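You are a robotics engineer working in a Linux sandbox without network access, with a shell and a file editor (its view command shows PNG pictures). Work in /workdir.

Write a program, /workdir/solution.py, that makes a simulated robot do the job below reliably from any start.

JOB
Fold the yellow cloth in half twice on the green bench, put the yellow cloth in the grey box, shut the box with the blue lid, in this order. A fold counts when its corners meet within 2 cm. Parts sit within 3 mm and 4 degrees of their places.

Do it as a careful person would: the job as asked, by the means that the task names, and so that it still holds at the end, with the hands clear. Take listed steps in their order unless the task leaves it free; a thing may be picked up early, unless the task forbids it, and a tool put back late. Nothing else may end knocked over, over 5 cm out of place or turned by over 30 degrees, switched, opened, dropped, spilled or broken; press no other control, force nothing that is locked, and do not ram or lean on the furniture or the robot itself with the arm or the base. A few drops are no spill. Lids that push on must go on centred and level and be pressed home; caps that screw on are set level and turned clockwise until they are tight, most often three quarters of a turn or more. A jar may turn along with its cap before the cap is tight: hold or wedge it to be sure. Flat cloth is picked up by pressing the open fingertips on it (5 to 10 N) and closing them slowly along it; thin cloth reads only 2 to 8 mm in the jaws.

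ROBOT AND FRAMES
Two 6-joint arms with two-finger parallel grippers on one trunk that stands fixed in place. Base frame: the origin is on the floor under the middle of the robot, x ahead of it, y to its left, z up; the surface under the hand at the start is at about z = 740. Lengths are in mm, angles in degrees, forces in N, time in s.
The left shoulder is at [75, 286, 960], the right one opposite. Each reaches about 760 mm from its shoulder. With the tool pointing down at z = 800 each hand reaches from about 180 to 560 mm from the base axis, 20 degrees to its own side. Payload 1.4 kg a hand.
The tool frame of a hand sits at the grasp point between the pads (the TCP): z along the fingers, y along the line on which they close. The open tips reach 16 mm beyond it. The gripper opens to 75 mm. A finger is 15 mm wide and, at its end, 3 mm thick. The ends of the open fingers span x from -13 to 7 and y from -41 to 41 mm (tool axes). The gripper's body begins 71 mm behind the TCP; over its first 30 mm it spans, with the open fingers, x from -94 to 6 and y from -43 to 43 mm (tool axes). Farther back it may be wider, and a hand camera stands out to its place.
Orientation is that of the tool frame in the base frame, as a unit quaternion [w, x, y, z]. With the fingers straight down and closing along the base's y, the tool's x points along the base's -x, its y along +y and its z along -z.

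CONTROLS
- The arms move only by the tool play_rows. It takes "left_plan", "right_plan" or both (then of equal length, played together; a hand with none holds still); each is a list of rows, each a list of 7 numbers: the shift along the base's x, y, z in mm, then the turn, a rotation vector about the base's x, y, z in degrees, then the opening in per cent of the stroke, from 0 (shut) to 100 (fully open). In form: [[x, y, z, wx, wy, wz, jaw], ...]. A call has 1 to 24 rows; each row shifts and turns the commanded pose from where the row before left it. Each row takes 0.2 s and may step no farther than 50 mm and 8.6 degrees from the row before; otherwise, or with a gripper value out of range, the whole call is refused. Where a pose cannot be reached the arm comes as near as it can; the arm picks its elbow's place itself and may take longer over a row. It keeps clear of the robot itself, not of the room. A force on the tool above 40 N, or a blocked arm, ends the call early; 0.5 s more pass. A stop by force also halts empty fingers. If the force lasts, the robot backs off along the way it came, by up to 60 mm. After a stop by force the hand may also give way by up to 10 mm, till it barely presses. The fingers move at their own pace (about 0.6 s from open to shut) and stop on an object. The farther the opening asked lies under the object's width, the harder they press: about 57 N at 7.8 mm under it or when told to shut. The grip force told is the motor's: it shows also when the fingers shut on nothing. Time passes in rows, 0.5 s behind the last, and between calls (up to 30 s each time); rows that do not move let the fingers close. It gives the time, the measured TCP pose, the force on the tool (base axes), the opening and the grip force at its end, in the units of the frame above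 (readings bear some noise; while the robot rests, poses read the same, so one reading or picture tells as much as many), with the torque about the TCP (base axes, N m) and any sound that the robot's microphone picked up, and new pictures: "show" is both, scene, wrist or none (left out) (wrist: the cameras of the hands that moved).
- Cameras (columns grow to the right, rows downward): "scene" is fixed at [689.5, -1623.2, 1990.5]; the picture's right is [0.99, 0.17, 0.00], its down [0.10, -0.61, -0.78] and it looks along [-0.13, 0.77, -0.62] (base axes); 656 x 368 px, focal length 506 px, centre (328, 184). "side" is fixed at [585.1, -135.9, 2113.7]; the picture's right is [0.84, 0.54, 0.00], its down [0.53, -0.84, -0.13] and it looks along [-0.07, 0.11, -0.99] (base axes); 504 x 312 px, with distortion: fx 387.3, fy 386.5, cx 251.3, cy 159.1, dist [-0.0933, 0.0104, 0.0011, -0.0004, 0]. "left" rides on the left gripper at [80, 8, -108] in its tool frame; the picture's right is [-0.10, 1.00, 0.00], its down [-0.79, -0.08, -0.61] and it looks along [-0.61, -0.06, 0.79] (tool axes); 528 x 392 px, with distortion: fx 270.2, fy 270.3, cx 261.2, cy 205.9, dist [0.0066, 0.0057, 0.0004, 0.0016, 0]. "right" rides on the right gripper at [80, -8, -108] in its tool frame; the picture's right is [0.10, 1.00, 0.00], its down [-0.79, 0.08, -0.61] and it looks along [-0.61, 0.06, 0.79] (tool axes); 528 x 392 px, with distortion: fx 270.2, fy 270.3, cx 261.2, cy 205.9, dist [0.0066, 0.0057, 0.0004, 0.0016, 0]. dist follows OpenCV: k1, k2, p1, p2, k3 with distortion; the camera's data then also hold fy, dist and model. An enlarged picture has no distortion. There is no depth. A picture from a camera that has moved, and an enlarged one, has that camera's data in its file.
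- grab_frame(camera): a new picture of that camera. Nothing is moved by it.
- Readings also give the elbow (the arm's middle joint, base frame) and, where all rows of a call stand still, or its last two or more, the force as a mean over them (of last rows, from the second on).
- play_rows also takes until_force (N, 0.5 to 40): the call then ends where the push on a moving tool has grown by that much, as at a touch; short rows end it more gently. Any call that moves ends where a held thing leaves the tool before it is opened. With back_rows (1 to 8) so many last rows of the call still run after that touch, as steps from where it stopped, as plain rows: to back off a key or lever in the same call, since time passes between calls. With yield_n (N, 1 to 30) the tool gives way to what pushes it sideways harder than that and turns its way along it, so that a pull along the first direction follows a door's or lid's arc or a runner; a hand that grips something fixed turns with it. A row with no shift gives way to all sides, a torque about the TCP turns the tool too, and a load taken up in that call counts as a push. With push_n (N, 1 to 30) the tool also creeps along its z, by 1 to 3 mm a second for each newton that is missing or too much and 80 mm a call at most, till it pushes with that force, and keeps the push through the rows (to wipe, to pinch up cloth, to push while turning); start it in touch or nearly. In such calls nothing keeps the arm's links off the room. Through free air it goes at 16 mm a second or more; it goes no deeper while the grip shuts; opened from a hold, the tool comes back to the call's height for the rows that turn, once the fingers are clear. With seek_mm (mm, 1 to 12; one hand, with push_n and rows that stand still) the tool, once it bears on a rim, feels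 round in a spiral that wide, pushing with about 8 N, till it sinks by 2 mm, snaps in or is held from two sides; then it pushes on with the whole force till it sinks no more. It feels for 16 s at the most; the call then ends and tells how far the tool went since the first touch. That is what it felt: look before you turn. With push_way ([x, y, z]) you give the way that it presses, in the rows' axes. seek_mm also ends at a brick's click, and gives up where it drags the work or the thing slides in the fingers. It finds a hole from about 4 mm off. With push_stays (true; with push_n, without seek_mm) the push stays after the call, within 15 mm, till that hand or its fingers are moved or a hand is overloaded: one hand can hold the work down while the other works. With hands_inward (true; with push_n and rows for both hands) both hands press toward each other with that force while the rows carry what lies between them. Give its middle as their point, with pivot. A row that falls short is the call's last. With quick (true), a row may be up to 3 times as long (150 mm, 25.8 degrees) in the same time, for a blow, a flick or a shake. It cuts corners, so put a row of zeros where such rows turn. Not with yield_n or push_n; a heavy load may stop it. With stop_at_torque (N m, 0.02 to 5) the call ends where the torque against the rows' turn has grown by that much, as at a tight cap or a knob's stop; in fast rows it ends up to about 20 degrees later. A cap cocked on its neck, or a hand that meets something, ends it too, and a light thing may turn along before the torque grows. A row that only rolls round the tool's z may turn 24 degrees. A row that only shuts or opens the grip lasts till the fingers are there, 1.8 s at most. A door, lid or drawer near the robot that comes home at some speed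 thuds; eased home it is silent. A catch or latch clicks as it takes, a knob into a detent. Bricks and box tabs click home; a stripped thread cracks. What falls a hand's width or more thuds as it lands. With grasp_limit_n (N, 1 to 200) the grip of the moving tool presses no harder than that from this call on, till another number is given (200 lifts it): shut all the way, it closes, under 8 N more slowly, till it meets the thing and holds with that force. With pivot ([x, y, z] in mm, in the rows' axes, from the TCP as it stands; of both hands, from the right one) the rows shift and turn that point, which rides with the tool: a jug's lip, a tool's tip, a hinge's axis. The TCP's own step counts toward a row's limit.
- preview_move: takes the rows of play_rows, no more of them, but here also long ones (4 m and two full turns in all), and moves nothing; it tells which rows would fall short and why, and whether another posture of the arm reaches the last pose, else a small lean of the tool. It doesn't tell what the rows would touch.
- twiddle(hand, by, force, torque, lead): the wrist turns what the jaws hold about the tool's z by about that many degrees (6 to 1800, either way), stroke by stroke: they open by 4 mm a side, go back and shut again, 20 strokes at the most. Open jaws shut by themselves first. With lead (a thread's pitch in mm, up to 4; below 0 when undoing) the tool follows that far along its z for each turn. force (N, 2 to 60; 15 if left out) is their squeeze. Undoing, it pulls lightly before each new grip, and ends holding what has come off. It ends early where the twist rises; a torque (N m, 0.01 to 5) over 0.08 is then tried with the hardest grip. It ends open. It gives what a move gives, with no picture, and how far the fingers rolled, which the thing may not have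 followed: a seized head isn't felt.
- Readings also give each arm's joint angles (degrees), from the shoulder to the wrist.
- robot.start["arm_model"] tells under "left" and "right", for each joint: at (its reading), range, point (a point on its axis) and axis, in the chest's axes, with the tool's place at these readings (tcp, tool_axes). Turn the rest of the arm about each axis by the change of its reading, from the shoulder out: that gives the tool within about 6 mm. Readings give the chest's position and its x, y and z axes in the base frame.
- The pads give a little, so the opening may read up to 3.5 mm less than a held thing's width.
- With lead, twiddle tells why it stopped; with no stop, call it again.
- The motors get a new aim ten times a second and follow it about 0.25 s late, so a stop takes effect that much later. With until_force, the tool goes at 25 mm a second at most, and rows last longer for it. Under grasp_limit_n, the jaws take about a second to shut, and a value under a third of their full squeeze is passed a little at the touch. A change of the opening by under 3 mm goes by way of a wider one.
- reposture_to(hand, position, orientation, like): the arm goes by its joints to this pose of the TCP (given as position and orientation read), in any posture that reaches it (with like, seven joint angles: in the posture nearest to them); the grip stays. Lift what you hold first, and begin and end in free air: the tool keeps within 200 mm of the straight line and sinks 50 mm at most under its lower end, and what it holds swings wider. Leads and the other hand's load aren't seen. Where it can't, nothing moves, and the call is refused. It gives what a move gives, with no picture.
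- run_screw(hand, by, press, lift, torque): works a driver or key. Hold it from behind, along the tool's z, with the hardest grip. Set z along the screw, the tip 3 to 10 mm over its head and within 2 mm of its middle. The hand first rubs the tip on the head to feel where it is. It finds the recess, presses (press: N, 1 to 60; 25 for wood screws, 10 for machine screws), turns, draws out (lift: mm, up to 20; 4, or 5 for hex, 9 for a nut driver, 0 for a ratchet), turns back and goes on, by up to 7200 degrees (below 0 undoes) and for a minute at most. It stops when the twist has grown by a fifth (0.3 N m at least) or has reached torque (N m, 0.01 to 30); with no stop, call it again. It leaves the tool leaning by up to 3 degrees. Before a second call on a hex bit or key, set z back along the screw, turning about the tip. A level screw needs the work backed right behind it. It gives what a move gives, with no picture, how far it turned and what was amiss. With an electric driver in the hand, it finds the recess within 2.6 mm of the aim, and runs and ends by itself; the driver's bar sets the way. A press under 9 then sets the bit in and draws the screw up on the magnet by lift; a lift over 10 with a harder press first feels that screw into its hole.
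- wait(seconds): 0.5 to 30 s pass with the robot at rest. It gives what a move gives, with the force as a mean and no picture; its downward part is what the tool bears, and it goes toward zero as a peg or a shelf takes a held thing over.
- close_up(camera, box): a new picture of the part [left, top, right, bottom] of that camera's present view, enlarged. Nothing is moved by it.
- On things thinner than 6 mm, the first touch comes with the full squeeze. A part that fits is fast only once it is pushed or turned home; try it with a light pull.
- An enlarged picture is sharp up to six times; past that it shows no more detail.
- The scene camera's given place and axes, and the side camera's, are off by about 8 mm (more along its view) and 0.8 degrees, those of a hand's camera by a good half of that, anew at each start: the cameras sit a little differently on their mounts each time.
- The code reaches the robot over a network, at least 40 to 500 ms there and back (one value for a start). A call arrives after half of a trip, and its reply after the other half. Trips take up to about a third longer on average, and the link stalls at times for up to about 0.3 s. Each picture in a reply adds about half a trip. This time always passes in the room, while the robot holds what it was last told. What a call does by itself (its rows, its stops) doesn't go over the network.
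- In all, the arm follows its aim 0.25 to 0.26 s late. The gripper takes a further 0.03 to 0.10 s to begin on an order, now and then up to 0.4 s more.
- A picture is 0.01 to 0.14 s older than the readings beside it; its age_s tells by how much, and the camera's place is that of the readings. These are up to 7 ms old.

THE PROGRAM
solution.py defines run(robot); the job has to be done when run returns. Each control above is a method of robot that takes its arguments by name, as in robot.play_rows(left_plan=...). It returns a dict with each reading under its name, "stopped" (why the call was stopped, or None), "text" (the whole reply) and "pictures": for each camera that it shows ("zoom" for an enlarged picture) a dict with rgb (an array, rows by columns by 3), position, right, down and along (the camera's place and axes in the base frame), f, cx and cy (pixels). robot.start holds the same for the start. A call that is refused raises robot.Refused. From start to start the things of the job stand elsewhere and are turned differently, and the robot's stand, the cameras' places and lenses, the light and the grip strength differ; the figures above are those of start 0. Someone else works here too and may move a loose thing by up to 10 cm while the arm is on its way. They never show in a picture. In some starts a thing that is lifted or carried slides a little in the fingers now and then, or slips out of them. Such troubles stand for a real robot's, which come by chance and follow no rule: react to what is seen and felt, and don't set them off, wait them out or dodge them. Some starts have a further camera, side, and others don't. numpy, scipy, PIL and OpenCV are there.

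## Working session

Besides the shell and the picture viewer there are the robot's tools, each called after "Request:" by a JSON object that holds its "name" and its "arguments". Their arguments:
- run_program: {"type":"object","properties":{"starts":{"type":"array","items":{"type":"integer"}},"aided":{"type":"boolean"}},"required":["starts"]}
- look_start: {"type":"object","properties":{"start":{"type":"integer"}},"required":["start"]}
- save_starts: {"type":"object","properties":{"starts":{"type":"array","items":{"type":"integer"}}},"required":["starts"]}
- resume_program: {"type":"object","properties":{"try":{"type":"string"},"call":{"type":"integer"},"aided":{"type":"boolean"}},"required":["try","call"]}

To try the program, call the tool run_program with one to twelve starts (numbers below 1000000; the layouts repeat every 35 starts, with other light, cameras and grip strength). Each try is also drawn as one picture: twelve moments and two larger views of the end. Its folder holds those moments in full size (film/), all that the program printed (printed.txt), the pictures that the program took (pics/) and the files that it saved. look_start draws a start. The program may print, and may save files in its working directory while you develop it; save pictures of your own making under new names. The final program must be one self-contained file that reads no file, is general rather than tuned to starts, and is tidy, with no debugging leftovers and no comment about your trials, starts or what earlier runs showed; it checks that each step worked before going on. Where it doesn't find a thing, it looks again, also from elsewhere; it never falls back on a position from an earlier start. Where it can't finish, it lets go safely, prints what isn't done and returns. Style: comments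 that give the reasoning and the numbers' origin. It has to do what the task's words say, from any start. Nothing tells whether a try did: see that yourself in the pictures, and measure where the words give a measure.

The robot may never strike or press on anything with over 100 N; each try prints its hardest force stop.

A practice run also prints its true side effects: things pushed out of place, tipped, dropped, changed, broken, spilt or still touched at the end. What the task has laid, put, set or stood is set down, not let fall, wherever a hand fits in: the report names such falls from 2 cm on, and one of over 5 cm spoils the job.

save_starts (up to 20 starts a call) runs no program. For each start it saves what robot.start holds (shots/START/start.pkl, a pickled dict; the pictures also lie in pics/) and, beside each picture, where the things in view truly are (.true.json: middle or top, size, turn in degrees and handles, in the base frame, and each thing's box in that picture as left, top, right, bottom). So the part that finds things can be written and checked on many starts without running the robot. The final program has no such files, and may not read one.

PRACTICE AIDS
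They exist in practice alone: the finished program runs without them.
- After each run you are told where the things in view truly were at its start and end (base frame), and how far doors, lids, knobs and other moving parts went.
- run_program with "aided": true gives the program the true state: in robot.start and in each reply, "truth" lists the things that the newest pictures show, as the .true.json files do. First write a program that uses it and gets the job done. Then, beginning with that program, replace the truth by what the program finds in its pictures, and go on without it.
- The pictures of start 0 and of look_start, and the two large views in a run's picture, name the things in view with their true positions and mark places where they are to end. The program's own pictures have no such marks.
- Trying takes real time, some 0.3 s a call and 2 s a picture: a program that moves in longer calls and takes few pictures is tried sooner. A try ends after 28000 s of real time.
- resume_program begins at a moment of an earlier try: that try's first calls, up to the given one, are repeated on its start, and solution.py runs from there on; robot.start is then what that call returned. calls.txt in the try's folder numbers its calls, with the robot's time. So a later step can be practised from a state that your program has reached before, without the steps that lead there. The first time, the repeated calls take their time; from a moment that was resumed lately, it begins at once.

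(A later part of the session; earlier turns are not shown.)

View /workdir/dev/m.png

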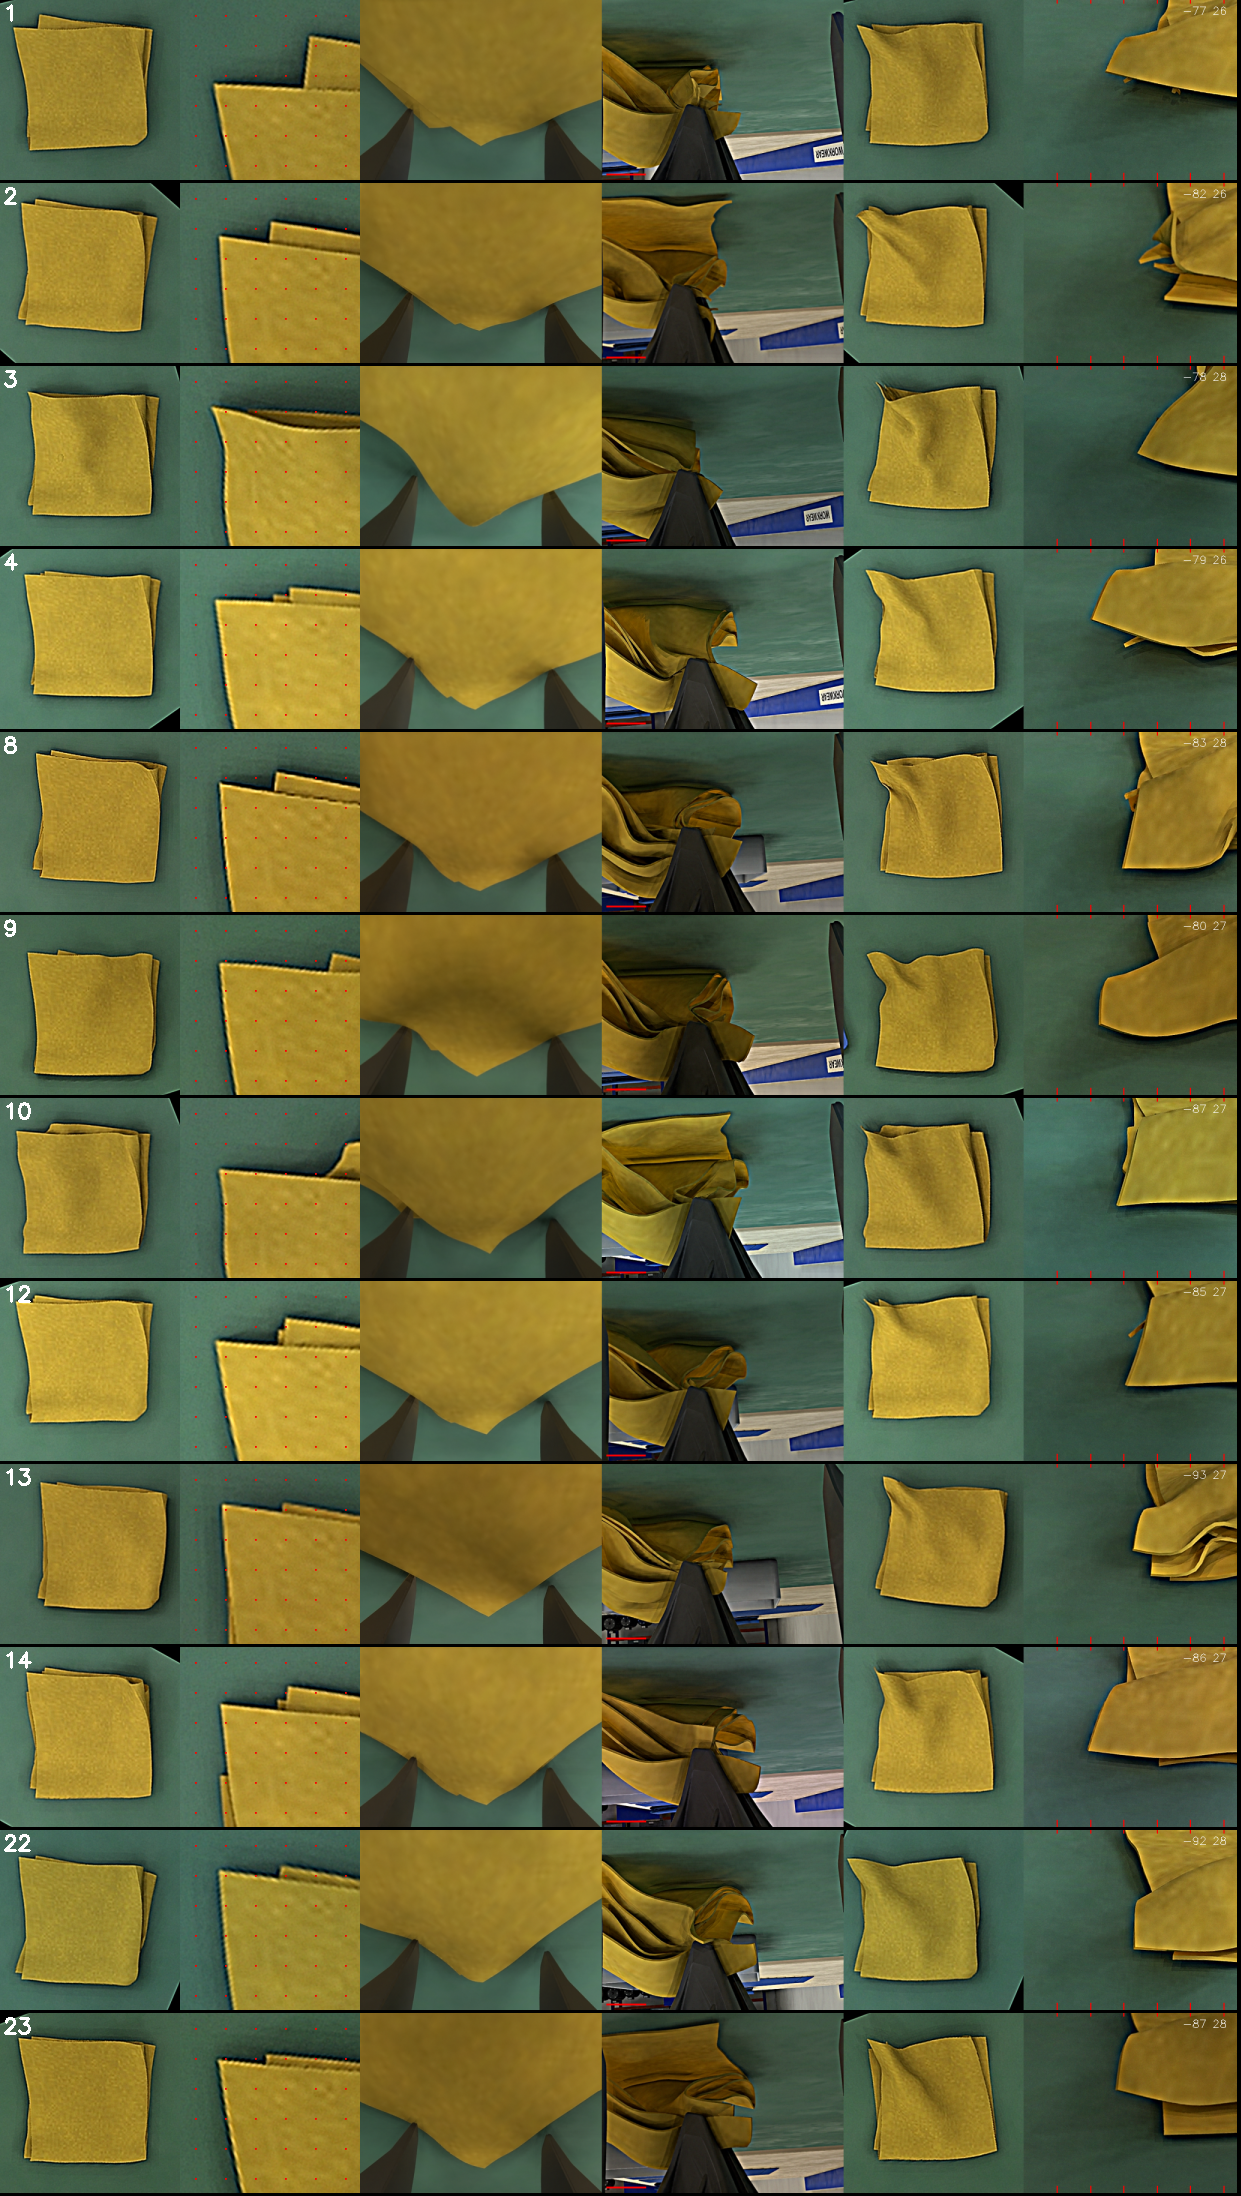

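```bash
cd /workdir; ls; ls dev | head -100; wc -l src/* dev/src_089/*; cat dev/x.sh; cat dev/l.sh
```

```text
__pycache__
dev
pics
runs
shots
solution.py
src
start0
_ck.py
_p.py
a_base_old.py
all_left.png
all_right.png
all_scene.png
all_side.png
an_cal.py
b.sh
b_job_old.py
boxes.py
cams.py
core.py
dbg.py
e.py
e1.py
e10.py
e11.py
e12.py
e13.py
e14.py
e15.py
e16.py
e17.py
e18.py
e19.py
e2.py
e20.py
e21.py
e22.py
e23.py
e24.py
e25.py
e27.py
e3.py
e30.py
e31.py
e32.py
e33.py
e34.py
e35.py
e36.py
e37.py
e38.py
e39.py
e4.py
e40.py
e5.py
e6.py
e7.py
e8.py
e9.py
e_cal.py
ev.py
ex.py
f1.py
f1a.py
f2.py
f3.py
f4.py
fold.py
g.sh
im.py
kin.py
l.sh
lay.py
lib0.py
list.py
m.png
m2.png
mk.sh
mkr.sh
mont.py
off.py
off2.py
om.py
om2.py
om3.py
q1.py
r22.py
r25.py
reg.py
res.sh
sm.py
sm2.py
src_055
src_069
src_070
src_083
src_089
src_090
t1.py
t2.py
t_away.py
t_bow.py
t_cal.py
t_dn.py
t_far.py
t_far2.py
t_flip.py
   690 src/a_base.py
   118 src/b_job.py
   426 src/c_cloth.py
   172 src/d_lid.py
   381 src/dbg.py
   690 dev/src_089/a_base.py
   118 dev/src_089/b_job.py
   375 dev/src_089/c_cloth.py
   172 dev/src_089/d_lid.py
   329 dev/src_089/dbg.py
  3471 total
# usage: x.sh exp.py 'VAR dict'
cd /workdir; echo "VAR=$2" > dev/_p.py; cat src/a_base.py src/b_job.py src/c_cloth.py src/d_lid.py src/dbg.py dev/_p.py $1 dev/wrap.py > solution.py; python3 -m py_compile solution.py; python3 -m pyflakes solution.py 2>/dev/null | grep -v "multiple\|unused\|redefinition"; date
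cd /workdir; date; n=$(ls runs | tail -1 | cut -c1-3)
for d in $(ls -dv runs/${n}_*); do echo "${d##*start}: $(grep -E "$1" $d/log.txt | grep -v 'moved. [123] ' | sed -E 's/\.0\b//g; s/array//g; s/stopped in row//; s/the commanded pose is now the measured one//' | cut -c1-${W:-150} | tr '\n' '|')"; done
```

```bash
cd /workdir; cat dev/src_089/a_base.py
```

```text
import math
import re
from collections import namedtuple

import cv2
import numpy as np
from scipy import ndimage
from scipy.spatial.transform import Rotation

UP = np.array([0.0, 0.0, 1.0])
AHEAD = np.array([1.0, 0.0, 0.0])
DOWN = np.diag([-1.0, 1.0, -1.0])
JOINTS = [0, 1, 3, 4, 5, 6]
STROKE = 75.0
EMPTY = 0.8
TIP = np.array([4.0, 0.0, 16.0])
APEX = np.array([7.0, 38.5, 14.0])
STIFFNESS = np.array([80.0, 80.0, 80.0, 10.0, 10.0, 10.0])
ERROR_MEAN = np.r_[np.zeros(6), 0.04, 0.06, 0.45, np.zeros(9)]
ERROR_SIGMA = np.r_[1.5, 1.5, 1.5, 3, 3, 3, 0.03, 0.04, 0.2, 4, 4, 8, 0.5, 0.5, 0.5, 15, 15, 15]
PLAY = np.array([0.2, 0.15, 0.15, 0.25, 0.25, 0.3])
EASINGS = sorted((math.hypot(tilt, twist), tilt, twist) for tilt in range(-30, 55, 5) for twist in range(0, 40, 6))
EDGE_TERMS = 5
CELL = 4.0
GRID = np.stack(np.meshgrid(np.arange(140, 900, CELL), np.arange(-640, 640, CELL), 0.0, indexing="ij"), -1)[:, :, 0]

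Slab = namedtuple("Slab", "name colour half radius depth top knob")
LID = Slab("lid", "blue", 102.0, 10.0, 3.0, 9.0, 26.0)
BOX = Slab("box", "grey", 100.0, 9.0, 45.0, 45.0, 0.0)
KNOB = 13.0
# (z, least x, greatest x, half width at the least)
HULL = [(16, -13, 7, 0), (-12, -35, 15, 10), (-40, -60, 22, 20), (-71, -94, 30, 43), (-101, -94, 105, 43)]


class Trouble(Exception):
    """A step did not work."""


def turn(degrees):
    return cv2.Rodrigues(np.radians(np.asarray(degrees, float)))[0]


def turn_vector(matrix):
    return np.degrees(Rotation.from_matrix(matrix).as_rotvec())


def unit(v):
    return np.asarray(v, float) / np.linalg.norm(v)


def heading(degrees):
    return np.array([np.cos(np.radians(degrees)), np.sin(np.radians(degrees)), 0.0])


def bearing(v):
    return np.degrees(np.arctan2(v[1], v[0]))


def wrap(degrees, period=360.0):
    return (degrees + period / 2) % period - period / 2


def hand_axes(yaw=0.0, tilt=0.0):
    return turn([0, 0, yaw]) @ turn([0, -tilt, 0]) @ DOWN


def fit(blocks, mean, sigma, scales, first=None):
    x = np.array(mean if first is None else first, float)
    weight = 1.0 / np.asarray(sigma, float) ** 2
    for scale in scales:
        normal, slope = np.diag(weight), weight * (x - mean)
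        for function, index in blocks:
            part = x[index]
            miss = function(part)
            if len(miss) == 0:
                continue
            jac = np.array([function(part + 1e-3 * e) - miss for e in np.eye(len(part))]).T / 1e-3
            trust = 1.0 / (1.0 + (miss / scale) ** 2)
            normal[np.ix_(index, index)] += jac.T @ (jac * trust[:, None])
            slope[index] += jac.T @ (trust * miss)
        x -= np.linalg.solve(normal, slope)
    return x


class Arm:
    def __init__(self, name, start):
        self.name = name
        self.side = 1 if name == "left" else -1
        model, chest = start["arm_model"][name], np.array(start["chest position"])
        self.zero = np.array(model["at"])[JOINTS]
        self.limits = np.array(model["range"])[JOINTS]
        self.points = np.array(model["point"])[JOINTS] + chest
        self.axes = np.array([unit(a) for a in np.array(model["axis"])[JOINTS]])
        self.tool = (np.array(model["tcp"]) + chest,
                     Rotation.from_matrix(np.array(model["tool_axes"]).T).as_matrix())
        self.base = self.points[0]
        place, rot, points, _ = self.chain(np.array([0, 0, 90, 90, 90, 0]))
        self.shoulder = points[1] - self.base
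        self.wrist = rot.T @ (np.array([points[5][0], place[1], points[4][2]]) - place)
        forearm = points[3] - points[2]
        self.lengths = points[2][2] - points[1][2], np.linalg.norm(forearm), points[3][2] - points[4][2]
        self.crook = math.atan2(forearm[2], forearm[0])
        self.errors = ERROR_MEAN.copy()
        self.trim = np.zeros(6)
        self.read(start)
        self.command = self.chain(self.angles)[:2]
        self.adrift = True
        self.jaw = self.width
        place, axes = camera_pose(start["pictures"][name])
        self.mount = (self.command[1].T @ (place - self.command[0]), self.command[1].T @ axes)

    def read(self, reply):
        self.angles = np.array(reply[self.name + "_joint angles"])[JOINTS]
        self.width = reply[self.name + "_gripper_width"]
        self.force = np.array(reply.get(self.name + "_mean force", reply[self.name + "_ft_force"]))

    def chain(self, angles):
        rot, shift, points, axes = np.eye(3), np.zeros(3), [], []
        for point, axis, angle in zip(self.points, self.axes, angles - self.zero):
            points.append(rot @ point + shift)
            axes.append(rot @ axis)
            rot = rot @ turn(axis * angle)
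            shift = points[-1] - rot @ point
        return rot @ self.tool[0] + shift, rot @ self.tool[1], np.array(points), np.array(axes)

    def moments(self, angles):
        place, rot, points, axes = self.chain(angles)
        masses = [(2, points[2], 9.0), (3, points[3], 8.0), (6, place + rot @ [-40, 0, -120], 12.0)]
        return np.array([sum(np.cross(at - points[j], -UP * newtons) @ axes[j] / 1000
                             for link, at, newtons in masses if link > j) for j in (1, 2, 3)])

    def slack(self, angles, errors=None, moments=None):
        errors = self.errors if errors is None else errors
        moments = self.moments(angles) if moments is None else moments
        return errors[:6] + np.r_[0, errors[6:9] * moments, 0, 0]

    def pose(self):
        place, rot = self.chain(self.angles + self.slack(self.angles))[:2]
        return place + self.errors[15:], rot

    def tip(self):
        place, rot = self.pose()
        return place + rot @ TIP

    def lens(self, errors=None):
        errors = self.errors if errors is None else errors
        return self.mount[0] + self.mount[1] @ errors[9:12], self.mount[1] @ turn(errors[12:15])

    def camera(self, angles, errors=None, moments=None, play=0.0):
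        errors = self.errors if errors is None else errors
        place, rot = self.chain(angles + self.slack(angles, errors, moments) + play)[:2]
        offset, axes = self.lens(errors)
        return place + errors[15:] + rot @ offset, rot @ axes

    def solve(self, place, rot, margin=0.0):
        wrist = place - self.errors[15:] + rot @ self.wrist - self.base
        swing = math.atan2(wrist[1], wrist[0])
        cos, sin = math.cos(swing), math.sin(swing)
        x, _, z = (np.array([[cos, sin, 0], [-sin, cos, 0], [0, 0, 1]]) @ rot).T
        pitch = math.atan2(z[0], z[2]) % (2 * math.pi)
        level = np.array([math.cos(pitch), 0, -math.sin(pitch)])
        roll = math.atan2(x @ [-z[1] * math.sin(pitch), math.hypot(z[0], z[2]), -z[1] * math.cos(pitch)], x @ level)
        upper, fore, link = self.lengths
        out = math.hypot(wrist[0], wrist[1]) - self.shoulder[0] - link * math.sin(pitch)
        high = wrist[2] - self.shoulder[2] - link * math.cos(pitch)
        bend = (out ** 2 + high ** 2 - upper ** 2 - fore ** 2) / (2 * upper * fore)
        if abs(bend) > math.cos(math.radians(3 * margin)):
            return None
        bend = math.acos(bend)
        lift = math.atan2(out, high) - math.atan2(fore * math.sin(bend), upper + fore * math.cos(bend))
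        elbow = bend + self.crook
        angles = np.degrees([-self.side * swing, lift, elbow, pitch - lift - elbow,
                             math.pi / 2 + self.side * math.asin(z[1]), -self.side * roll])
        inside = (angles > self.limits[:, 0] + margin).all() and (angles < self.limits[:, 1] - margin).all()
        return angles if inside else None

    def reaches(self, tip, rot, margin=6.0):
        place = tip - rot @ TIP
        camera, palm = place + rot @ self.mount[0] - self.base, place - 100 * rot[:, 2] - self.base
        clear = (camera[0] > 130 or camera[2] > -40) and palm[0] > 170
        return clear and self.solve(place, rot, margin) is not None

    def ease(self, tip, rot, margin=6.0):
        """The reachable axes nearest to the wanted ones, and how far they differ."""
        swing = bearing(tip - self.base)
        back = -np.sign(wrap(bearing(-rot[:, 0]) - swing))
        for cost, tilt, twist in EASINGS:
            eased = turn(heading(swing - 90) * tilt) @ turn(UP * back * twist) @ rot
            if self.reaches(tip, eased, margin):
                return eased, cost
        return rot, np.inf

    def aim(self, tip, rot):
        angles = self.solve(tip - rot @ TIP, rot)
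        if angles is None:
            raise Trouble(f"the {self.name} hand cannot reach {np.round(tip)}")
        return angles - self.slack(angles)

    def order(self, tip, rot, push=None):
        angles = self.aim(tip, rot)
        if push is not None:
            points, axes = self.chain(angles)[2:]
            angles = angles + np.degrees(np.cross(axes, tip - points) @ push / 1000 / STIFFNESS)
        return self.chain(angles + self.trim)[:2]


def camera_pose(picture):
    axes = np.c_[picture["right"], picture["down"], picture["along"]]
    return np.array(picture["position"], float), Rotation.from_matrix(axes).as_matrix()


class View:
    def __init__(self, picture, arm=None):
        self.rgb = picture["rgb"]
        self.arm = arm
        self.angles = None if arm is None else arm.angles.copy()
        self.place, self.axes = camera_pose(picture) if arm is None else arm.camera(arm.angles)
        self.focal = picture["f"]
        self.matrix = np.array([[picture["f"], 0, picture["cx"] - 0.5],
                                [0, picture.get("fy", picture["f"]), picture["cy"] - 0.5], [0, 0, 1]])
        self.dist = np.array(picture.get("dist", np.zeros(5)), float)
        hsv = cv2.cvtColor(cv2.GaussianBlur(self.rgb, (0, 0), 0.7), cv2.COLOR_RGB2HSV).astype(int)
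        hue, sat, val = 2 * hsv[..., 0], hsv[..., 1], hsv[..., 2]
        self.yellow = (hue > 32) & (hue < 70) & (sat > 145) & (val > 35)
        self.green = (hue > 80) & (hue < 190) & (sat > 45) & (val > 18)
        self.blue = (hue > 205) & (hue < 250) & (sat > 80) & (val > 40)
        self.grey = (sat < 60) & (val > 55) & ~self.green

    def rays(self, pixels):
        if len(pixels) == 0:
            return np.zeros((0, 3))
        flat = cv2.undistortPoints(np.array(pixels, float).reshape(-1, 1, 2), self.matrix, self.dist)
        return np.c_[flat.reshape(-1, 2), np.ones(len(pixels))]

    def on_level(self, pixels, z):
        rays = self.rays(pixels) @ self.axes.T
        return self.place + rays * ((z - self.place[2]) / np.minimum(rays[:, 2:], -1e-3))

    def pixels(self, points):
        local = (np.asarray(points, float).reshape(-1, 3) - self.place) @ self.axes
        flat = local[:, :2] / np.maximum(local[:, 2:], 1e-6)
        ahead = (local[:, 2] > 1) & (np.abs(flat).max(axis=1) < 1.5)
        x, y = np.where(ahead[:, None], flat, 0.0).T
        k1, k2, p1, p2, k3 = self.dist
        r2 = x * x + y * y
        radial = 1 + r2 * (k1 + r2 * (k2 + r2 * k3))
        bent = np.c_[x * radial + 2 * p1 * x * y + p2 * (r2 + 2 * x * x),
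                     y * radial + p1 * (r2 + 2 * y * y) + 2 * p2 * x * y]
        return np.where(ahead[:, None], bent * np.diag(self.matrix)[:2] + self.matrix[:2, 2], -1e4)

    def at(self, image, pixels, order=0):
        pixels = np.asarray(pixels)
        return ndimage.map_coordinates(image, [pixels[..., 1], pixels[..., 0]], order=order)

    def border(self, mask, outside, shade, every=5):
        """Sub-pixel points where the mask meets the outside mask."""
        labels, _ = ndimage.label(mask)
        mask = mask & (np.bincount(labels.ravel())[labels] > 300)
        contours = cv2.findContours(mask.astype(np.uint8), cv2.RETR_EXTERNAL, cv2.CHAIN_APPROX_NONE)[0]
        if not contours:
            return np.zeros((0, 2))
        pixels = np.vstack([c[::every, 0] for c in contours])
        pixels = pixels[((pixels > 6) & (pixels < np.array(mask.shape[::-1]) - 7)).all(axis=1)]
        slope = np.dstack(np.gradient(cv2.GaussianBlur(mask.astype(np.float32), (0, 0), 2))[::-1])
        out = -slope[pixels[:, 1], pixels[:, 0]]
        out /= np.linalg.norm(out, axis=1, keepdims=True) + 1e-9
        keep = self.at(outside, pixels + 5 * out) & self.at(outside, pixels + 3 * out)
        pixels, out = pixels[keep], out[keep]
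        steps = np.arange(-4, 4.01, 0.25)
        profile = self.at(shade, pixels[:, None] + steps[:, None] * out[:, None], 1)
        high, low = profile[:, :4].mean(axis=1), profile[:, -4:].mean(axis=1)
        share = np.clip((profile - low[:, None]) / (high - low + 1e-6)[:, None], 0, 1)
        return pixels + out * (0.25 * share.sum(axis=1) - 4.125)[:, None]

    def yellowness(self):
        return self.rgb.astype(np.float32) @ np.float32([1.0, 0.3, -0.8])

    def rim(self, colour):
        rgb = self.rgb.astype(np.float32)
        return self.border(getattr(self, colour), self.green, rgb @ np.float32([0.5, -1.0, 0.5]), 3)

    def cloth_border(self, every=5):
        return self.border(self.yellow, self.green, self.yellowness(), every)


def finger_apexes(view):
    """Pixels of the two finger ends, each only where cloth lies behind it."""
    arm, found = view.arm, {}
    shade = view.yellowness()
    for sign in (1, -1):
        local = (APEX * [1, sign, 1] - arm.mount[0]) @ arm.mount[1]
        u, v = np.round(view.matrix @ local / local[2])[:2].astype(int)
        left, top = u - 40, v - 35
        patch, cloth = shade[top:v + 35, left:u + 40], view.yellow[top:v + 35, left:u + 40]
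        if cloth.mean() < 0.3:
            continue
        bright, dark = np.median(patch[cloth]), np.percentile(patch, 2)
        fine = cv2.resize(patch, None, fx=4, fy=4, interpolation=cv2.INTER_LINEAR)
        labels, _ = ndimage.label(fine < (bright + dark) / 2)
        lowest = labels[-1][labels[-1] > 0]
        if len(lowest) == 0:
            continue
        rows, columns = np.nonzero(labels == np.bincount(lowest).argmax())
        end = rows < rows.min() + 8
        apex = np.array([left + (columns[end].mean() + 0.5) / 4 - 0.5, top + rows.min() / 4 - 0.5])
        around = np.linspace(np.pi, 2 * np.pi, 9)
        if rows.min() > 8 and np.ptp(columns[end]) < 40 and view.at(
                view.yellow, apex + 6 * np.c_[np.cos(around), np.sin(around)]).all():
            found[sign] = apex
    return found


def outline_miss(points, corners, bows):
    nearest, miss, normals = np.full(len(points), 1e9), np.zeros(len(points)), np.zeros((len(points), 2))
    for k in range(4):
        edge = corners[(k + 1) % 4] - corners[k]
        length = np.linalg.norm(edge)
        normal = np.array([edge[1], -edge[0]]) / length
        along = (points - corners[k]) @ edge / length ** 2
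        within = np.clip(along, 0, 1)
        off = (points - corners[k]) @ normal - np.sin(np.pi * np.outer(within, 1 + np.arange(EDGE_TERMS))) @ bows[k]
        distance = np.hypot(off, (along - within) * length)
        closer = distance < nearest
        nearest[closer], miss[closer], normals[closer] = distance[closer], np.copysign(distance, off)[closer], normal
    return miss, normals


def find_cloth(views, bench):
< truncated lines 329-408 >
...           off, normals = outline_miss(place[:2] + ways[:, :2] * depth[:, None],
                                        x[:8].reshape(4, 2), x[9:shape].reshape(4, -1))
            slant = np.abs(ways[:, 2]) / np.hypot(ways[:, 2], (ways[:, :2] * normals).sum(axis=1))
            return off * slant * view.focal / depth / 0.7
        return miss

    def apex_block(view, sign, ray):
        def miss(x):
            offset, axes = view.arm.lens(x)
            local = (APEX * [1, sign, 1] - offset) @ axes
            return (local[:2] / local[2] - ray[:2]) * view.focal / 0.7
        return miss

    def square(x):
        sides = np.linalg.norm(x.reshape(4, 2) - np.roll(x.reshape(4, 2), 1, axis=0), axis=1)
        return np.r_[(sides - sides.mean()) / 4, (np.linalg.norm(x[:2] - x[4:6]) - np.linalg.norm(x[2:4] - x[6:])) / 10]

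    def anchor_block(arm):
        angles = np.mean([view.angles for view in views if view.arm is arm], axis=0)
        read, moments = arm.chain(angles)[0], arm.moments(angles)
        return lambda x: (arm.chain(angles + arm.slack(angles, x, moments))[0] + x[15:] - read) / 4

    blocks += [(square, np.arange(8))] + [(anchor_block(arm), own[arm]) for arm in arms]
    for view in views:
        play = sum(map(len, mean)) + np.arange(6)
        mean.append(np.zeros(6))
        sigma.append(PLAY)
        pixels = view.cloth_border()
        near = np.linalg.norm(view.on_level(pixels, bench) - corners.mean(axis=0), axis=1) < 300
        edges.append((edge_block(view, view.rays(pixels[near]), view.arm.moments(view.angles)),
                      np.r_[np.arange(shape), own[view.arm], play]))
        blocks += [(apex_block(view, sign, view.rays([pixel])[0]), own[view.arm])
                   for sign, pixel in finger_apexes(view).items()]
    x = fit(edges + blocks, np.concatenate(mean), np.concatenate(sigma), [60, 40, 25, 15, 10, 6, 4, 3, 2, 2, 2, 2])
    for arm in arms:
        arm.errors = x[own[arm]]
    misses = [np.percentile(np.abs(f(x[i])), 75) * 0.7 if len(f(x[i])) else 0.0 for f, i in edges]
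    play = np.abs([x[i[-6:]] / PLAY for _, i in edges]).max()
    note("calibrate", x[8], np.round(misses, 2).tolist(), play, len(blocks) - 3)  #D
    return Sheet(np.c_[x[:8].reshape(4, 2), np.full(4, x[8])], x[9:shape].reshape(4, -1)), max(misses) < 1.5 and play < 4


def spot_slab(views, slab, height, least=0.25):
    """Rough pose of the box or lid: a square rimmed with its colour, with green all round it."""
    counts = np.zeros((3, GRID[..., 0].size))
    for view in views:
        pixels = view.pixels(GRID + UP * height)
        counts += [view.at(mask, pixels) for mask in (getattr(view, slab.colour), view.yellow, view.green)]
    seen = counts.sum(axis=0).reshape(GRID.shape[:2]) > 0
    own, yellow, green = (counts / (counts.sum(axis=0) + 1e-6)).reshape(3, *GRID.shape[:2]).astype(np.float32)
    reach = np.arange(-38, 39) * CELL
    offsets = np.stack(np.meshgrid(reach, reach, 0.0, indexing="ij"), -1)[:, :, 0]
    best = 0.0, None
    for yaw in range(-42, 48, 6):
        out = np.abs(offsets @ turn(UP * yaw)).max(axis=-1) - slab.half
        score = 1.0
        for share, low, high in ((own + yellow, -slab.half - 1, -2), (own, -18, -2), (green + 0.4 * ~seen, 2, 18)):
            zone = ((out > low) & (out < high)).astype(np.float32)
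            score = score * cv2.filter2D(share.astype(np.float32), -1, zone / zone.sum(), borderType=cv2.BORDER_CONSTANT)
        if score.max() > best[0]:
            best = score.max(), (GRID.reshape(-1, 3)[score.argmax()] + UP * height, turn(UP * yaw))
    note("spot", slab.name, best[0], best[1] and (best[1][0], bearing(best[1][1][:, 0])))  #D
    return best[1] if best[0] > least else None


def trace_slab(views, slab, guess, sigma, gate=25.0):
    """Fits the silhouette; gives the pose and how many of the four sides were seen to fit."""
    rays = [view.rays(view.rim(slab.colour)) @ view.axes.T for view in views]
    eyes = np.vstack([np.tile(view.place, (len(own), 1)) for view, own in zip(views, rays)])
    rays = np.vstack(rays)
    steep = rays[:, 2] < -0.3
    eyes, rays = eyes[steep], rays[steep]

    def pose(x):
        return guess[0] + x[:3], turn(x[3:]) @ guess[1]

    def grazes(x):
        place, rot = pose(x)
        start, way = (eyes - place) @ rot, rays @ rot
        depth = (np.linspace(0, -slab.depth, 2 + int(slab.depth / 6)) - start[:, 2:]) / way[:, 2:]
        points = start[:, None, :2] + way[:, None, :2] * depth[..., None]
        corner = np.abs(points) - (slab.half - slab.radius)
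        out = np.linalg.norm(np.maximum(corner, 0), axis=-1) + np.minimum(corner.max(axis=-1), 0) - slab.radius
        return out.min(axis=1), points[np.arange(len(out)), out.argmin(axis=1)]

    near = np.abs(grazes(np.zeros(6))[0]) < gate
    eyes, rays = eyes[near], rays[near]
    x = fit([(lambda x: grazes(x)[0], np.arange(6))], np.zeros(6), sigma, [15, 10, 6, 3, 2, 1, 1, 0.7])
    out, points = grazes(x)
    points = points[np.abs(out) < 1.5]
    sides = np.bincount(np.round(np.arctan2(points[:, 1], points[:, 0]) / (np.pi / 2)).astype(int) % 4, minlength=4)
    note("trace", slab.name, pose(x)[0], turn_vector(pose(x)[1]), sides, len(out), np.round(np.median(np.abs(out)), 2) if len(out) else None)  #D
    return pose(x), int((sides >= 10).sum())


def between(a, b, t):
    return a[0] + t * (b[0] - a[0]), turn(t * turn_vector(b[1] @ a[1].T)) @ a[1]


def viewpoint(arm, target, distance, yaw, tilt=0.0, ahead=22.0):
    """A pose from which the hand camera sees the target, `ahead` degrees off the tool's z."""
    for extra in range(0, 60, 5):
        rot = turn(heading(bearing(target - arm.base) - 90) * extra) @ hand_axes(yaw, tilt)
        sight = rot @ [-np.sin(np.radians(ahead)), 0, np.cos(np.radians(ahead))]
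        tip = target - distance * sight + rot @ (TIP - arm.mount[0])
        if arm.reaches(tip, rot):
            return tip, rot
    return None


class Rig:
    def __init__(self, robot):
        self.robot = robot
        self.left, self.right = self.arms = [Arm(name, robot.start) for name in ("left", "right")]
        self.fixed = [name for name in ("scene", "side") if name in robot.start["pictures"]]
        self.bench = 740.0
        self.reply = robot.start
        self.free = np.zeros(GRID.shape[:2], bool)
        self.places = {"cloth": None, "box": None, "lid": None}
        self.size = None

    def play(self, commands, jaws=None, **options):
        """commands: arm -> list of commanded poses, one for each row."""
        count, done = len(next(iter(commands.values()))), 0
        while done < count:
            part, plans = range(done, min(done + 24, count)), {}
            for arm, poses in commands.items():
                rows = plans[arm.name + "_plan"] = []
                for k in part:
                    arm.jaw = arm.jaw if jaws is None else jaws[k]
                    step = np.r_[poses[k][0] - arm.command[0], turn_vector(poses[k][1] @ arm.command[1].T)]
                    step /= max(1.0, np.linalg.norm(step[:3]) / 49, np.linalg.norm(step[3:]) / 8.5)
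                    rows.append([*step.tolist(), float(np.clip(100 * arm.jaw / STROKE, 0, 100))])
                    arm.command = arm.command[0] + step[:3], turn(step[3:]) @ arm.command[1]
            self.reply = self.robot.play_rows(**plans, **options)
            for arm in self.arms:
                arm.read(self.reply)
            stopped, done = self.reply["stopped"] or "", part.stop
            if stopped or "out of reach" in self.reply["text"]:
                note("STOPPED", self.reply["time_s"], [k.replace("out of reach, approached as far as the arm can","short")[:105] for k in self.reply["text"].split("\n") if not re.match("(left|right|chest|time)[_ ][a-z_ ]*:|stops so|.*joints allow", k)], [a.width for a in commands])  #D
                for arm in commands:
                    if stopped or arm.name + " hand out of reach" in self.reply["text"]:
                        arm.command, arm.adrift = arm.chain(arm.angles)[:2], True
                row = re.search(r"row (\d+)", stopped)
                if row and "left the tool" in stopped and all(arm.width > EMPTY for arm in commands):
                    done = min(part.start + int(row.group(1)), count - 1)
                elif stopped or max(map(float, re.findall(r"short by ([\d.]+) mm", self.reply["text"])), default=99) > 12:
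                    return False
        return True

    def follow(self, tracks, speed, jaw=None, **options):
        """tracks: arm -> commanded poses to pass through; speed in mm/s."""
        tracks = {arm: [arm.command] + list(track) for arm, track in tracks.items()}
        cost = np.max([[max(np.linalg.norm(b[0] - a[0]) / (0.2 * speed),
                            np.linalg.norm(turn_vector(b[1] @ a[1].T)) / min(8.0, 0.1 * speed), 1e-6)
                        for a, b in zip(track, track[1:])] for track in tracks.values()], axis=0)
        marks = np.r_[0, np.cumsum(cost)]
        pace = np.ones(int(np.ceil(marks[-1])) + 1)
        pace[0] = pace[-1] = 0.5
        where = np.interp(np.cumsum(pace) / pace.sum() * marks[-1], marks, np.arange(len(marks)))
        legs = np.minimum(where.astype(int), len(cost) - 1)
        commands = {arm: [between(track[k], track[k + 1], w - k) for k, w in zip(legs, where)]
                    for arm, track in tracks.items()}
        return self.play(commands, None if jaw is None else [jaw] * len(where), **options)

    def move(self, stations, speed=100.0, jaw=None):
        """stations: a list of dicts arm -> (tip, axes), passed in straight lines."""
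        if not self.follow({arm: [arm.order(*poses[arm]) for poses in stations] for arm in stations[0]}, speed, jaw):
            raise Trouble("a move was cut short")

    def travel(self, goals, jaw=None):
        tracks = {}
        for arm, (tip, rot) in goals.items():
            arm.trim = np.zeros(6)
            goal = arm.aim(tip, rot)
            track = [arm.chain(arm.angles + t * (goal - arm.angles))[:2] for t in np.linspace(0, 1, 9)]
            floor = min(track[0][0][2], track[-1][0][2])
            tracks[arm] = [(place + UP * max(0.0, floor - place[2]), axes) for place, axes in track[1:]]
        if not self.follow(tracks, 220.0, jaw):
            return False
        for arm in goals:
            if arm.adrift:
                self.anchor(arm)
        return True

    def allows(self, stations):
        """Asks the robot whether it would pass these stations clear of itself."""
        plans = {}
        for arm in stations[0]:
            if any(arm.solve(poses[arm][0] - poses[arm][1] @ TIP, poses[arm][1]) is None for poses in stations):
                return False
            track = [arm.command] + [arm.order(*poses[arm]) for poses in stations]
            plans[arm.name + "_plan"] = [[*(b[0] - a[0]).tolist(), *turn_vector(b[1] @ a[1].T).tolist(), min(100.0, 100 * arm.jaw / STROKE)]
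                                         for a, b in zip(track, track[1:])]
        text = self.robot.preview_move(**plans)["text"]
        if "fall short" in text: note("preview", text[:150])  #D
        return "fall short" not in text

    def anchor(self, arm):
        x, y, z, w = Rotation.from_matrix(arm.command[1]).as_quat()
        try:
            self.reply = self.robot.reposture_to(hand=arm.name, position=arm.command[0].tolist(), orientation=[w, x, y, z],
                                                 like=self.reply[arm.name + "_joint angles"])
        except self.robot.Refused:
            return
        arm.read(self.reply)
        arm.adrift = False

    def settle(self, poses, tolerance=1.0):
        for _ in range(3):
            off = {arm: pose for arm, pose in poses.items()
                   if np.linalg.norm((arm.tip() - pose[0]) * [1, 1, 0.5]) > tolerance
                   or np.linalg.norm(turn_vector(arm.pose()[1] @ pose[1].T)) > 0.5 * tolerance}
            if not off:
                break
            for arm, pose in off.items():
                arm.trim = np.clip(arm.trim + 0.8 * (arm.aim(*pose) - arm.angles), -2, 2)
            self.play({arm: [arm.order(*pose)] * 2 for arm, pose in off.items()})
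        show(self, "settled", list(poses), poses)  #D

    def press(self, poses, force):
        tracks = {arm: [arm.order(tip - UP, rot), arm.order(tip, rot, -force * UP)] for arm, (tip, rot) in poses.items()}
        if not self.follow(tracks, 40.0):
            raise Trouble("the hand met something on its way down")

    def hold(self, arms, jaws):
        return self.play({arm: [arm.command] * len(jaws) for arm in arms}, jaws)

    def home(self, arm):
        return np.array([280.0, arm.side * 330.0, self.bench + 220]), hand_axes()

    def look(self, arm):
        return View(self.robot.grab_frame(camera=arm.name)["pictures"][arm.name], arm)

    def look_fixed(self):
        return [View(self.robot.grab_frame(camera=name)["pictures"][name]) for name in self.fixed]

    def chart(self, views):
        free, taken = False, False
        for view in views:
            pixels = view.pixels(GRID + UP * self.bench)
            free = free | view.at(view.green | view.yellow, pixels)
            taken = taken | view.at(view.blue | view.grey, pixels)
        self.free = np.where(free | taken, free, self.free.ravel()).reshape(self.free.shape)

    def room(self):
        """A function: how far points lie inside the free part of the bench (below 0: outside)."""
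        free = ndimage.binary_closing(self.free, iterations=2)
        depth = CELL * (ndimage.distance_transform_edt(free) - ndimage.distance_transform_edt(~free))
        return lambda points: ndimage.map_coordinates(depth, ((points - GRID[0, 0])[:, :2] / CELL).T, order=1, mode="nearest")

    def gap(self, points):
        """How near the points come to the box, the lid or its knob."""
        least = np.inf
        for slab in (BOX, LID):
            pose = self.places[slab.name]
            if pose is not None:
                local = (points - pose[0]) @ pose[1]
                for half, top in ((slab.half, 0.0), (KNOB, slab.knob)):
                    out = np.c_[np.abs(local[:, :2]) - half, local[:, 2] - top]
                    least = min(least, (np.linalg.norm(np.maximum(out, 0), axis=1) + np.minimum(out.max(axis=1), 0)).min())
        return least


def hull(stations, jaw):
    """Points on the outside of the hands at these stations."""
    local = np.array([(x, sign * max(half, jaw / 2 + 4), z) for z, low, high, half in HULL
                      for x in np.linspace(low, high, 5) for sign in (-1, 0, 1)]) - TIP
    return np.vstack([tip + local @ rot.T for poses in stations for tip, rot in poses.values()])


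def eased(poses):
    return {arm: (tip, arm.ease(tip, rot)[0]) for arm, (tip, rot) in poses.items()}


def shifted(poses, shift):
    return {arm: (tip + shift, rot) for arm, (tip, rot) in poses.items()}


def raised(poses, height):
    return eased(shifted(poses, UP * height))
```

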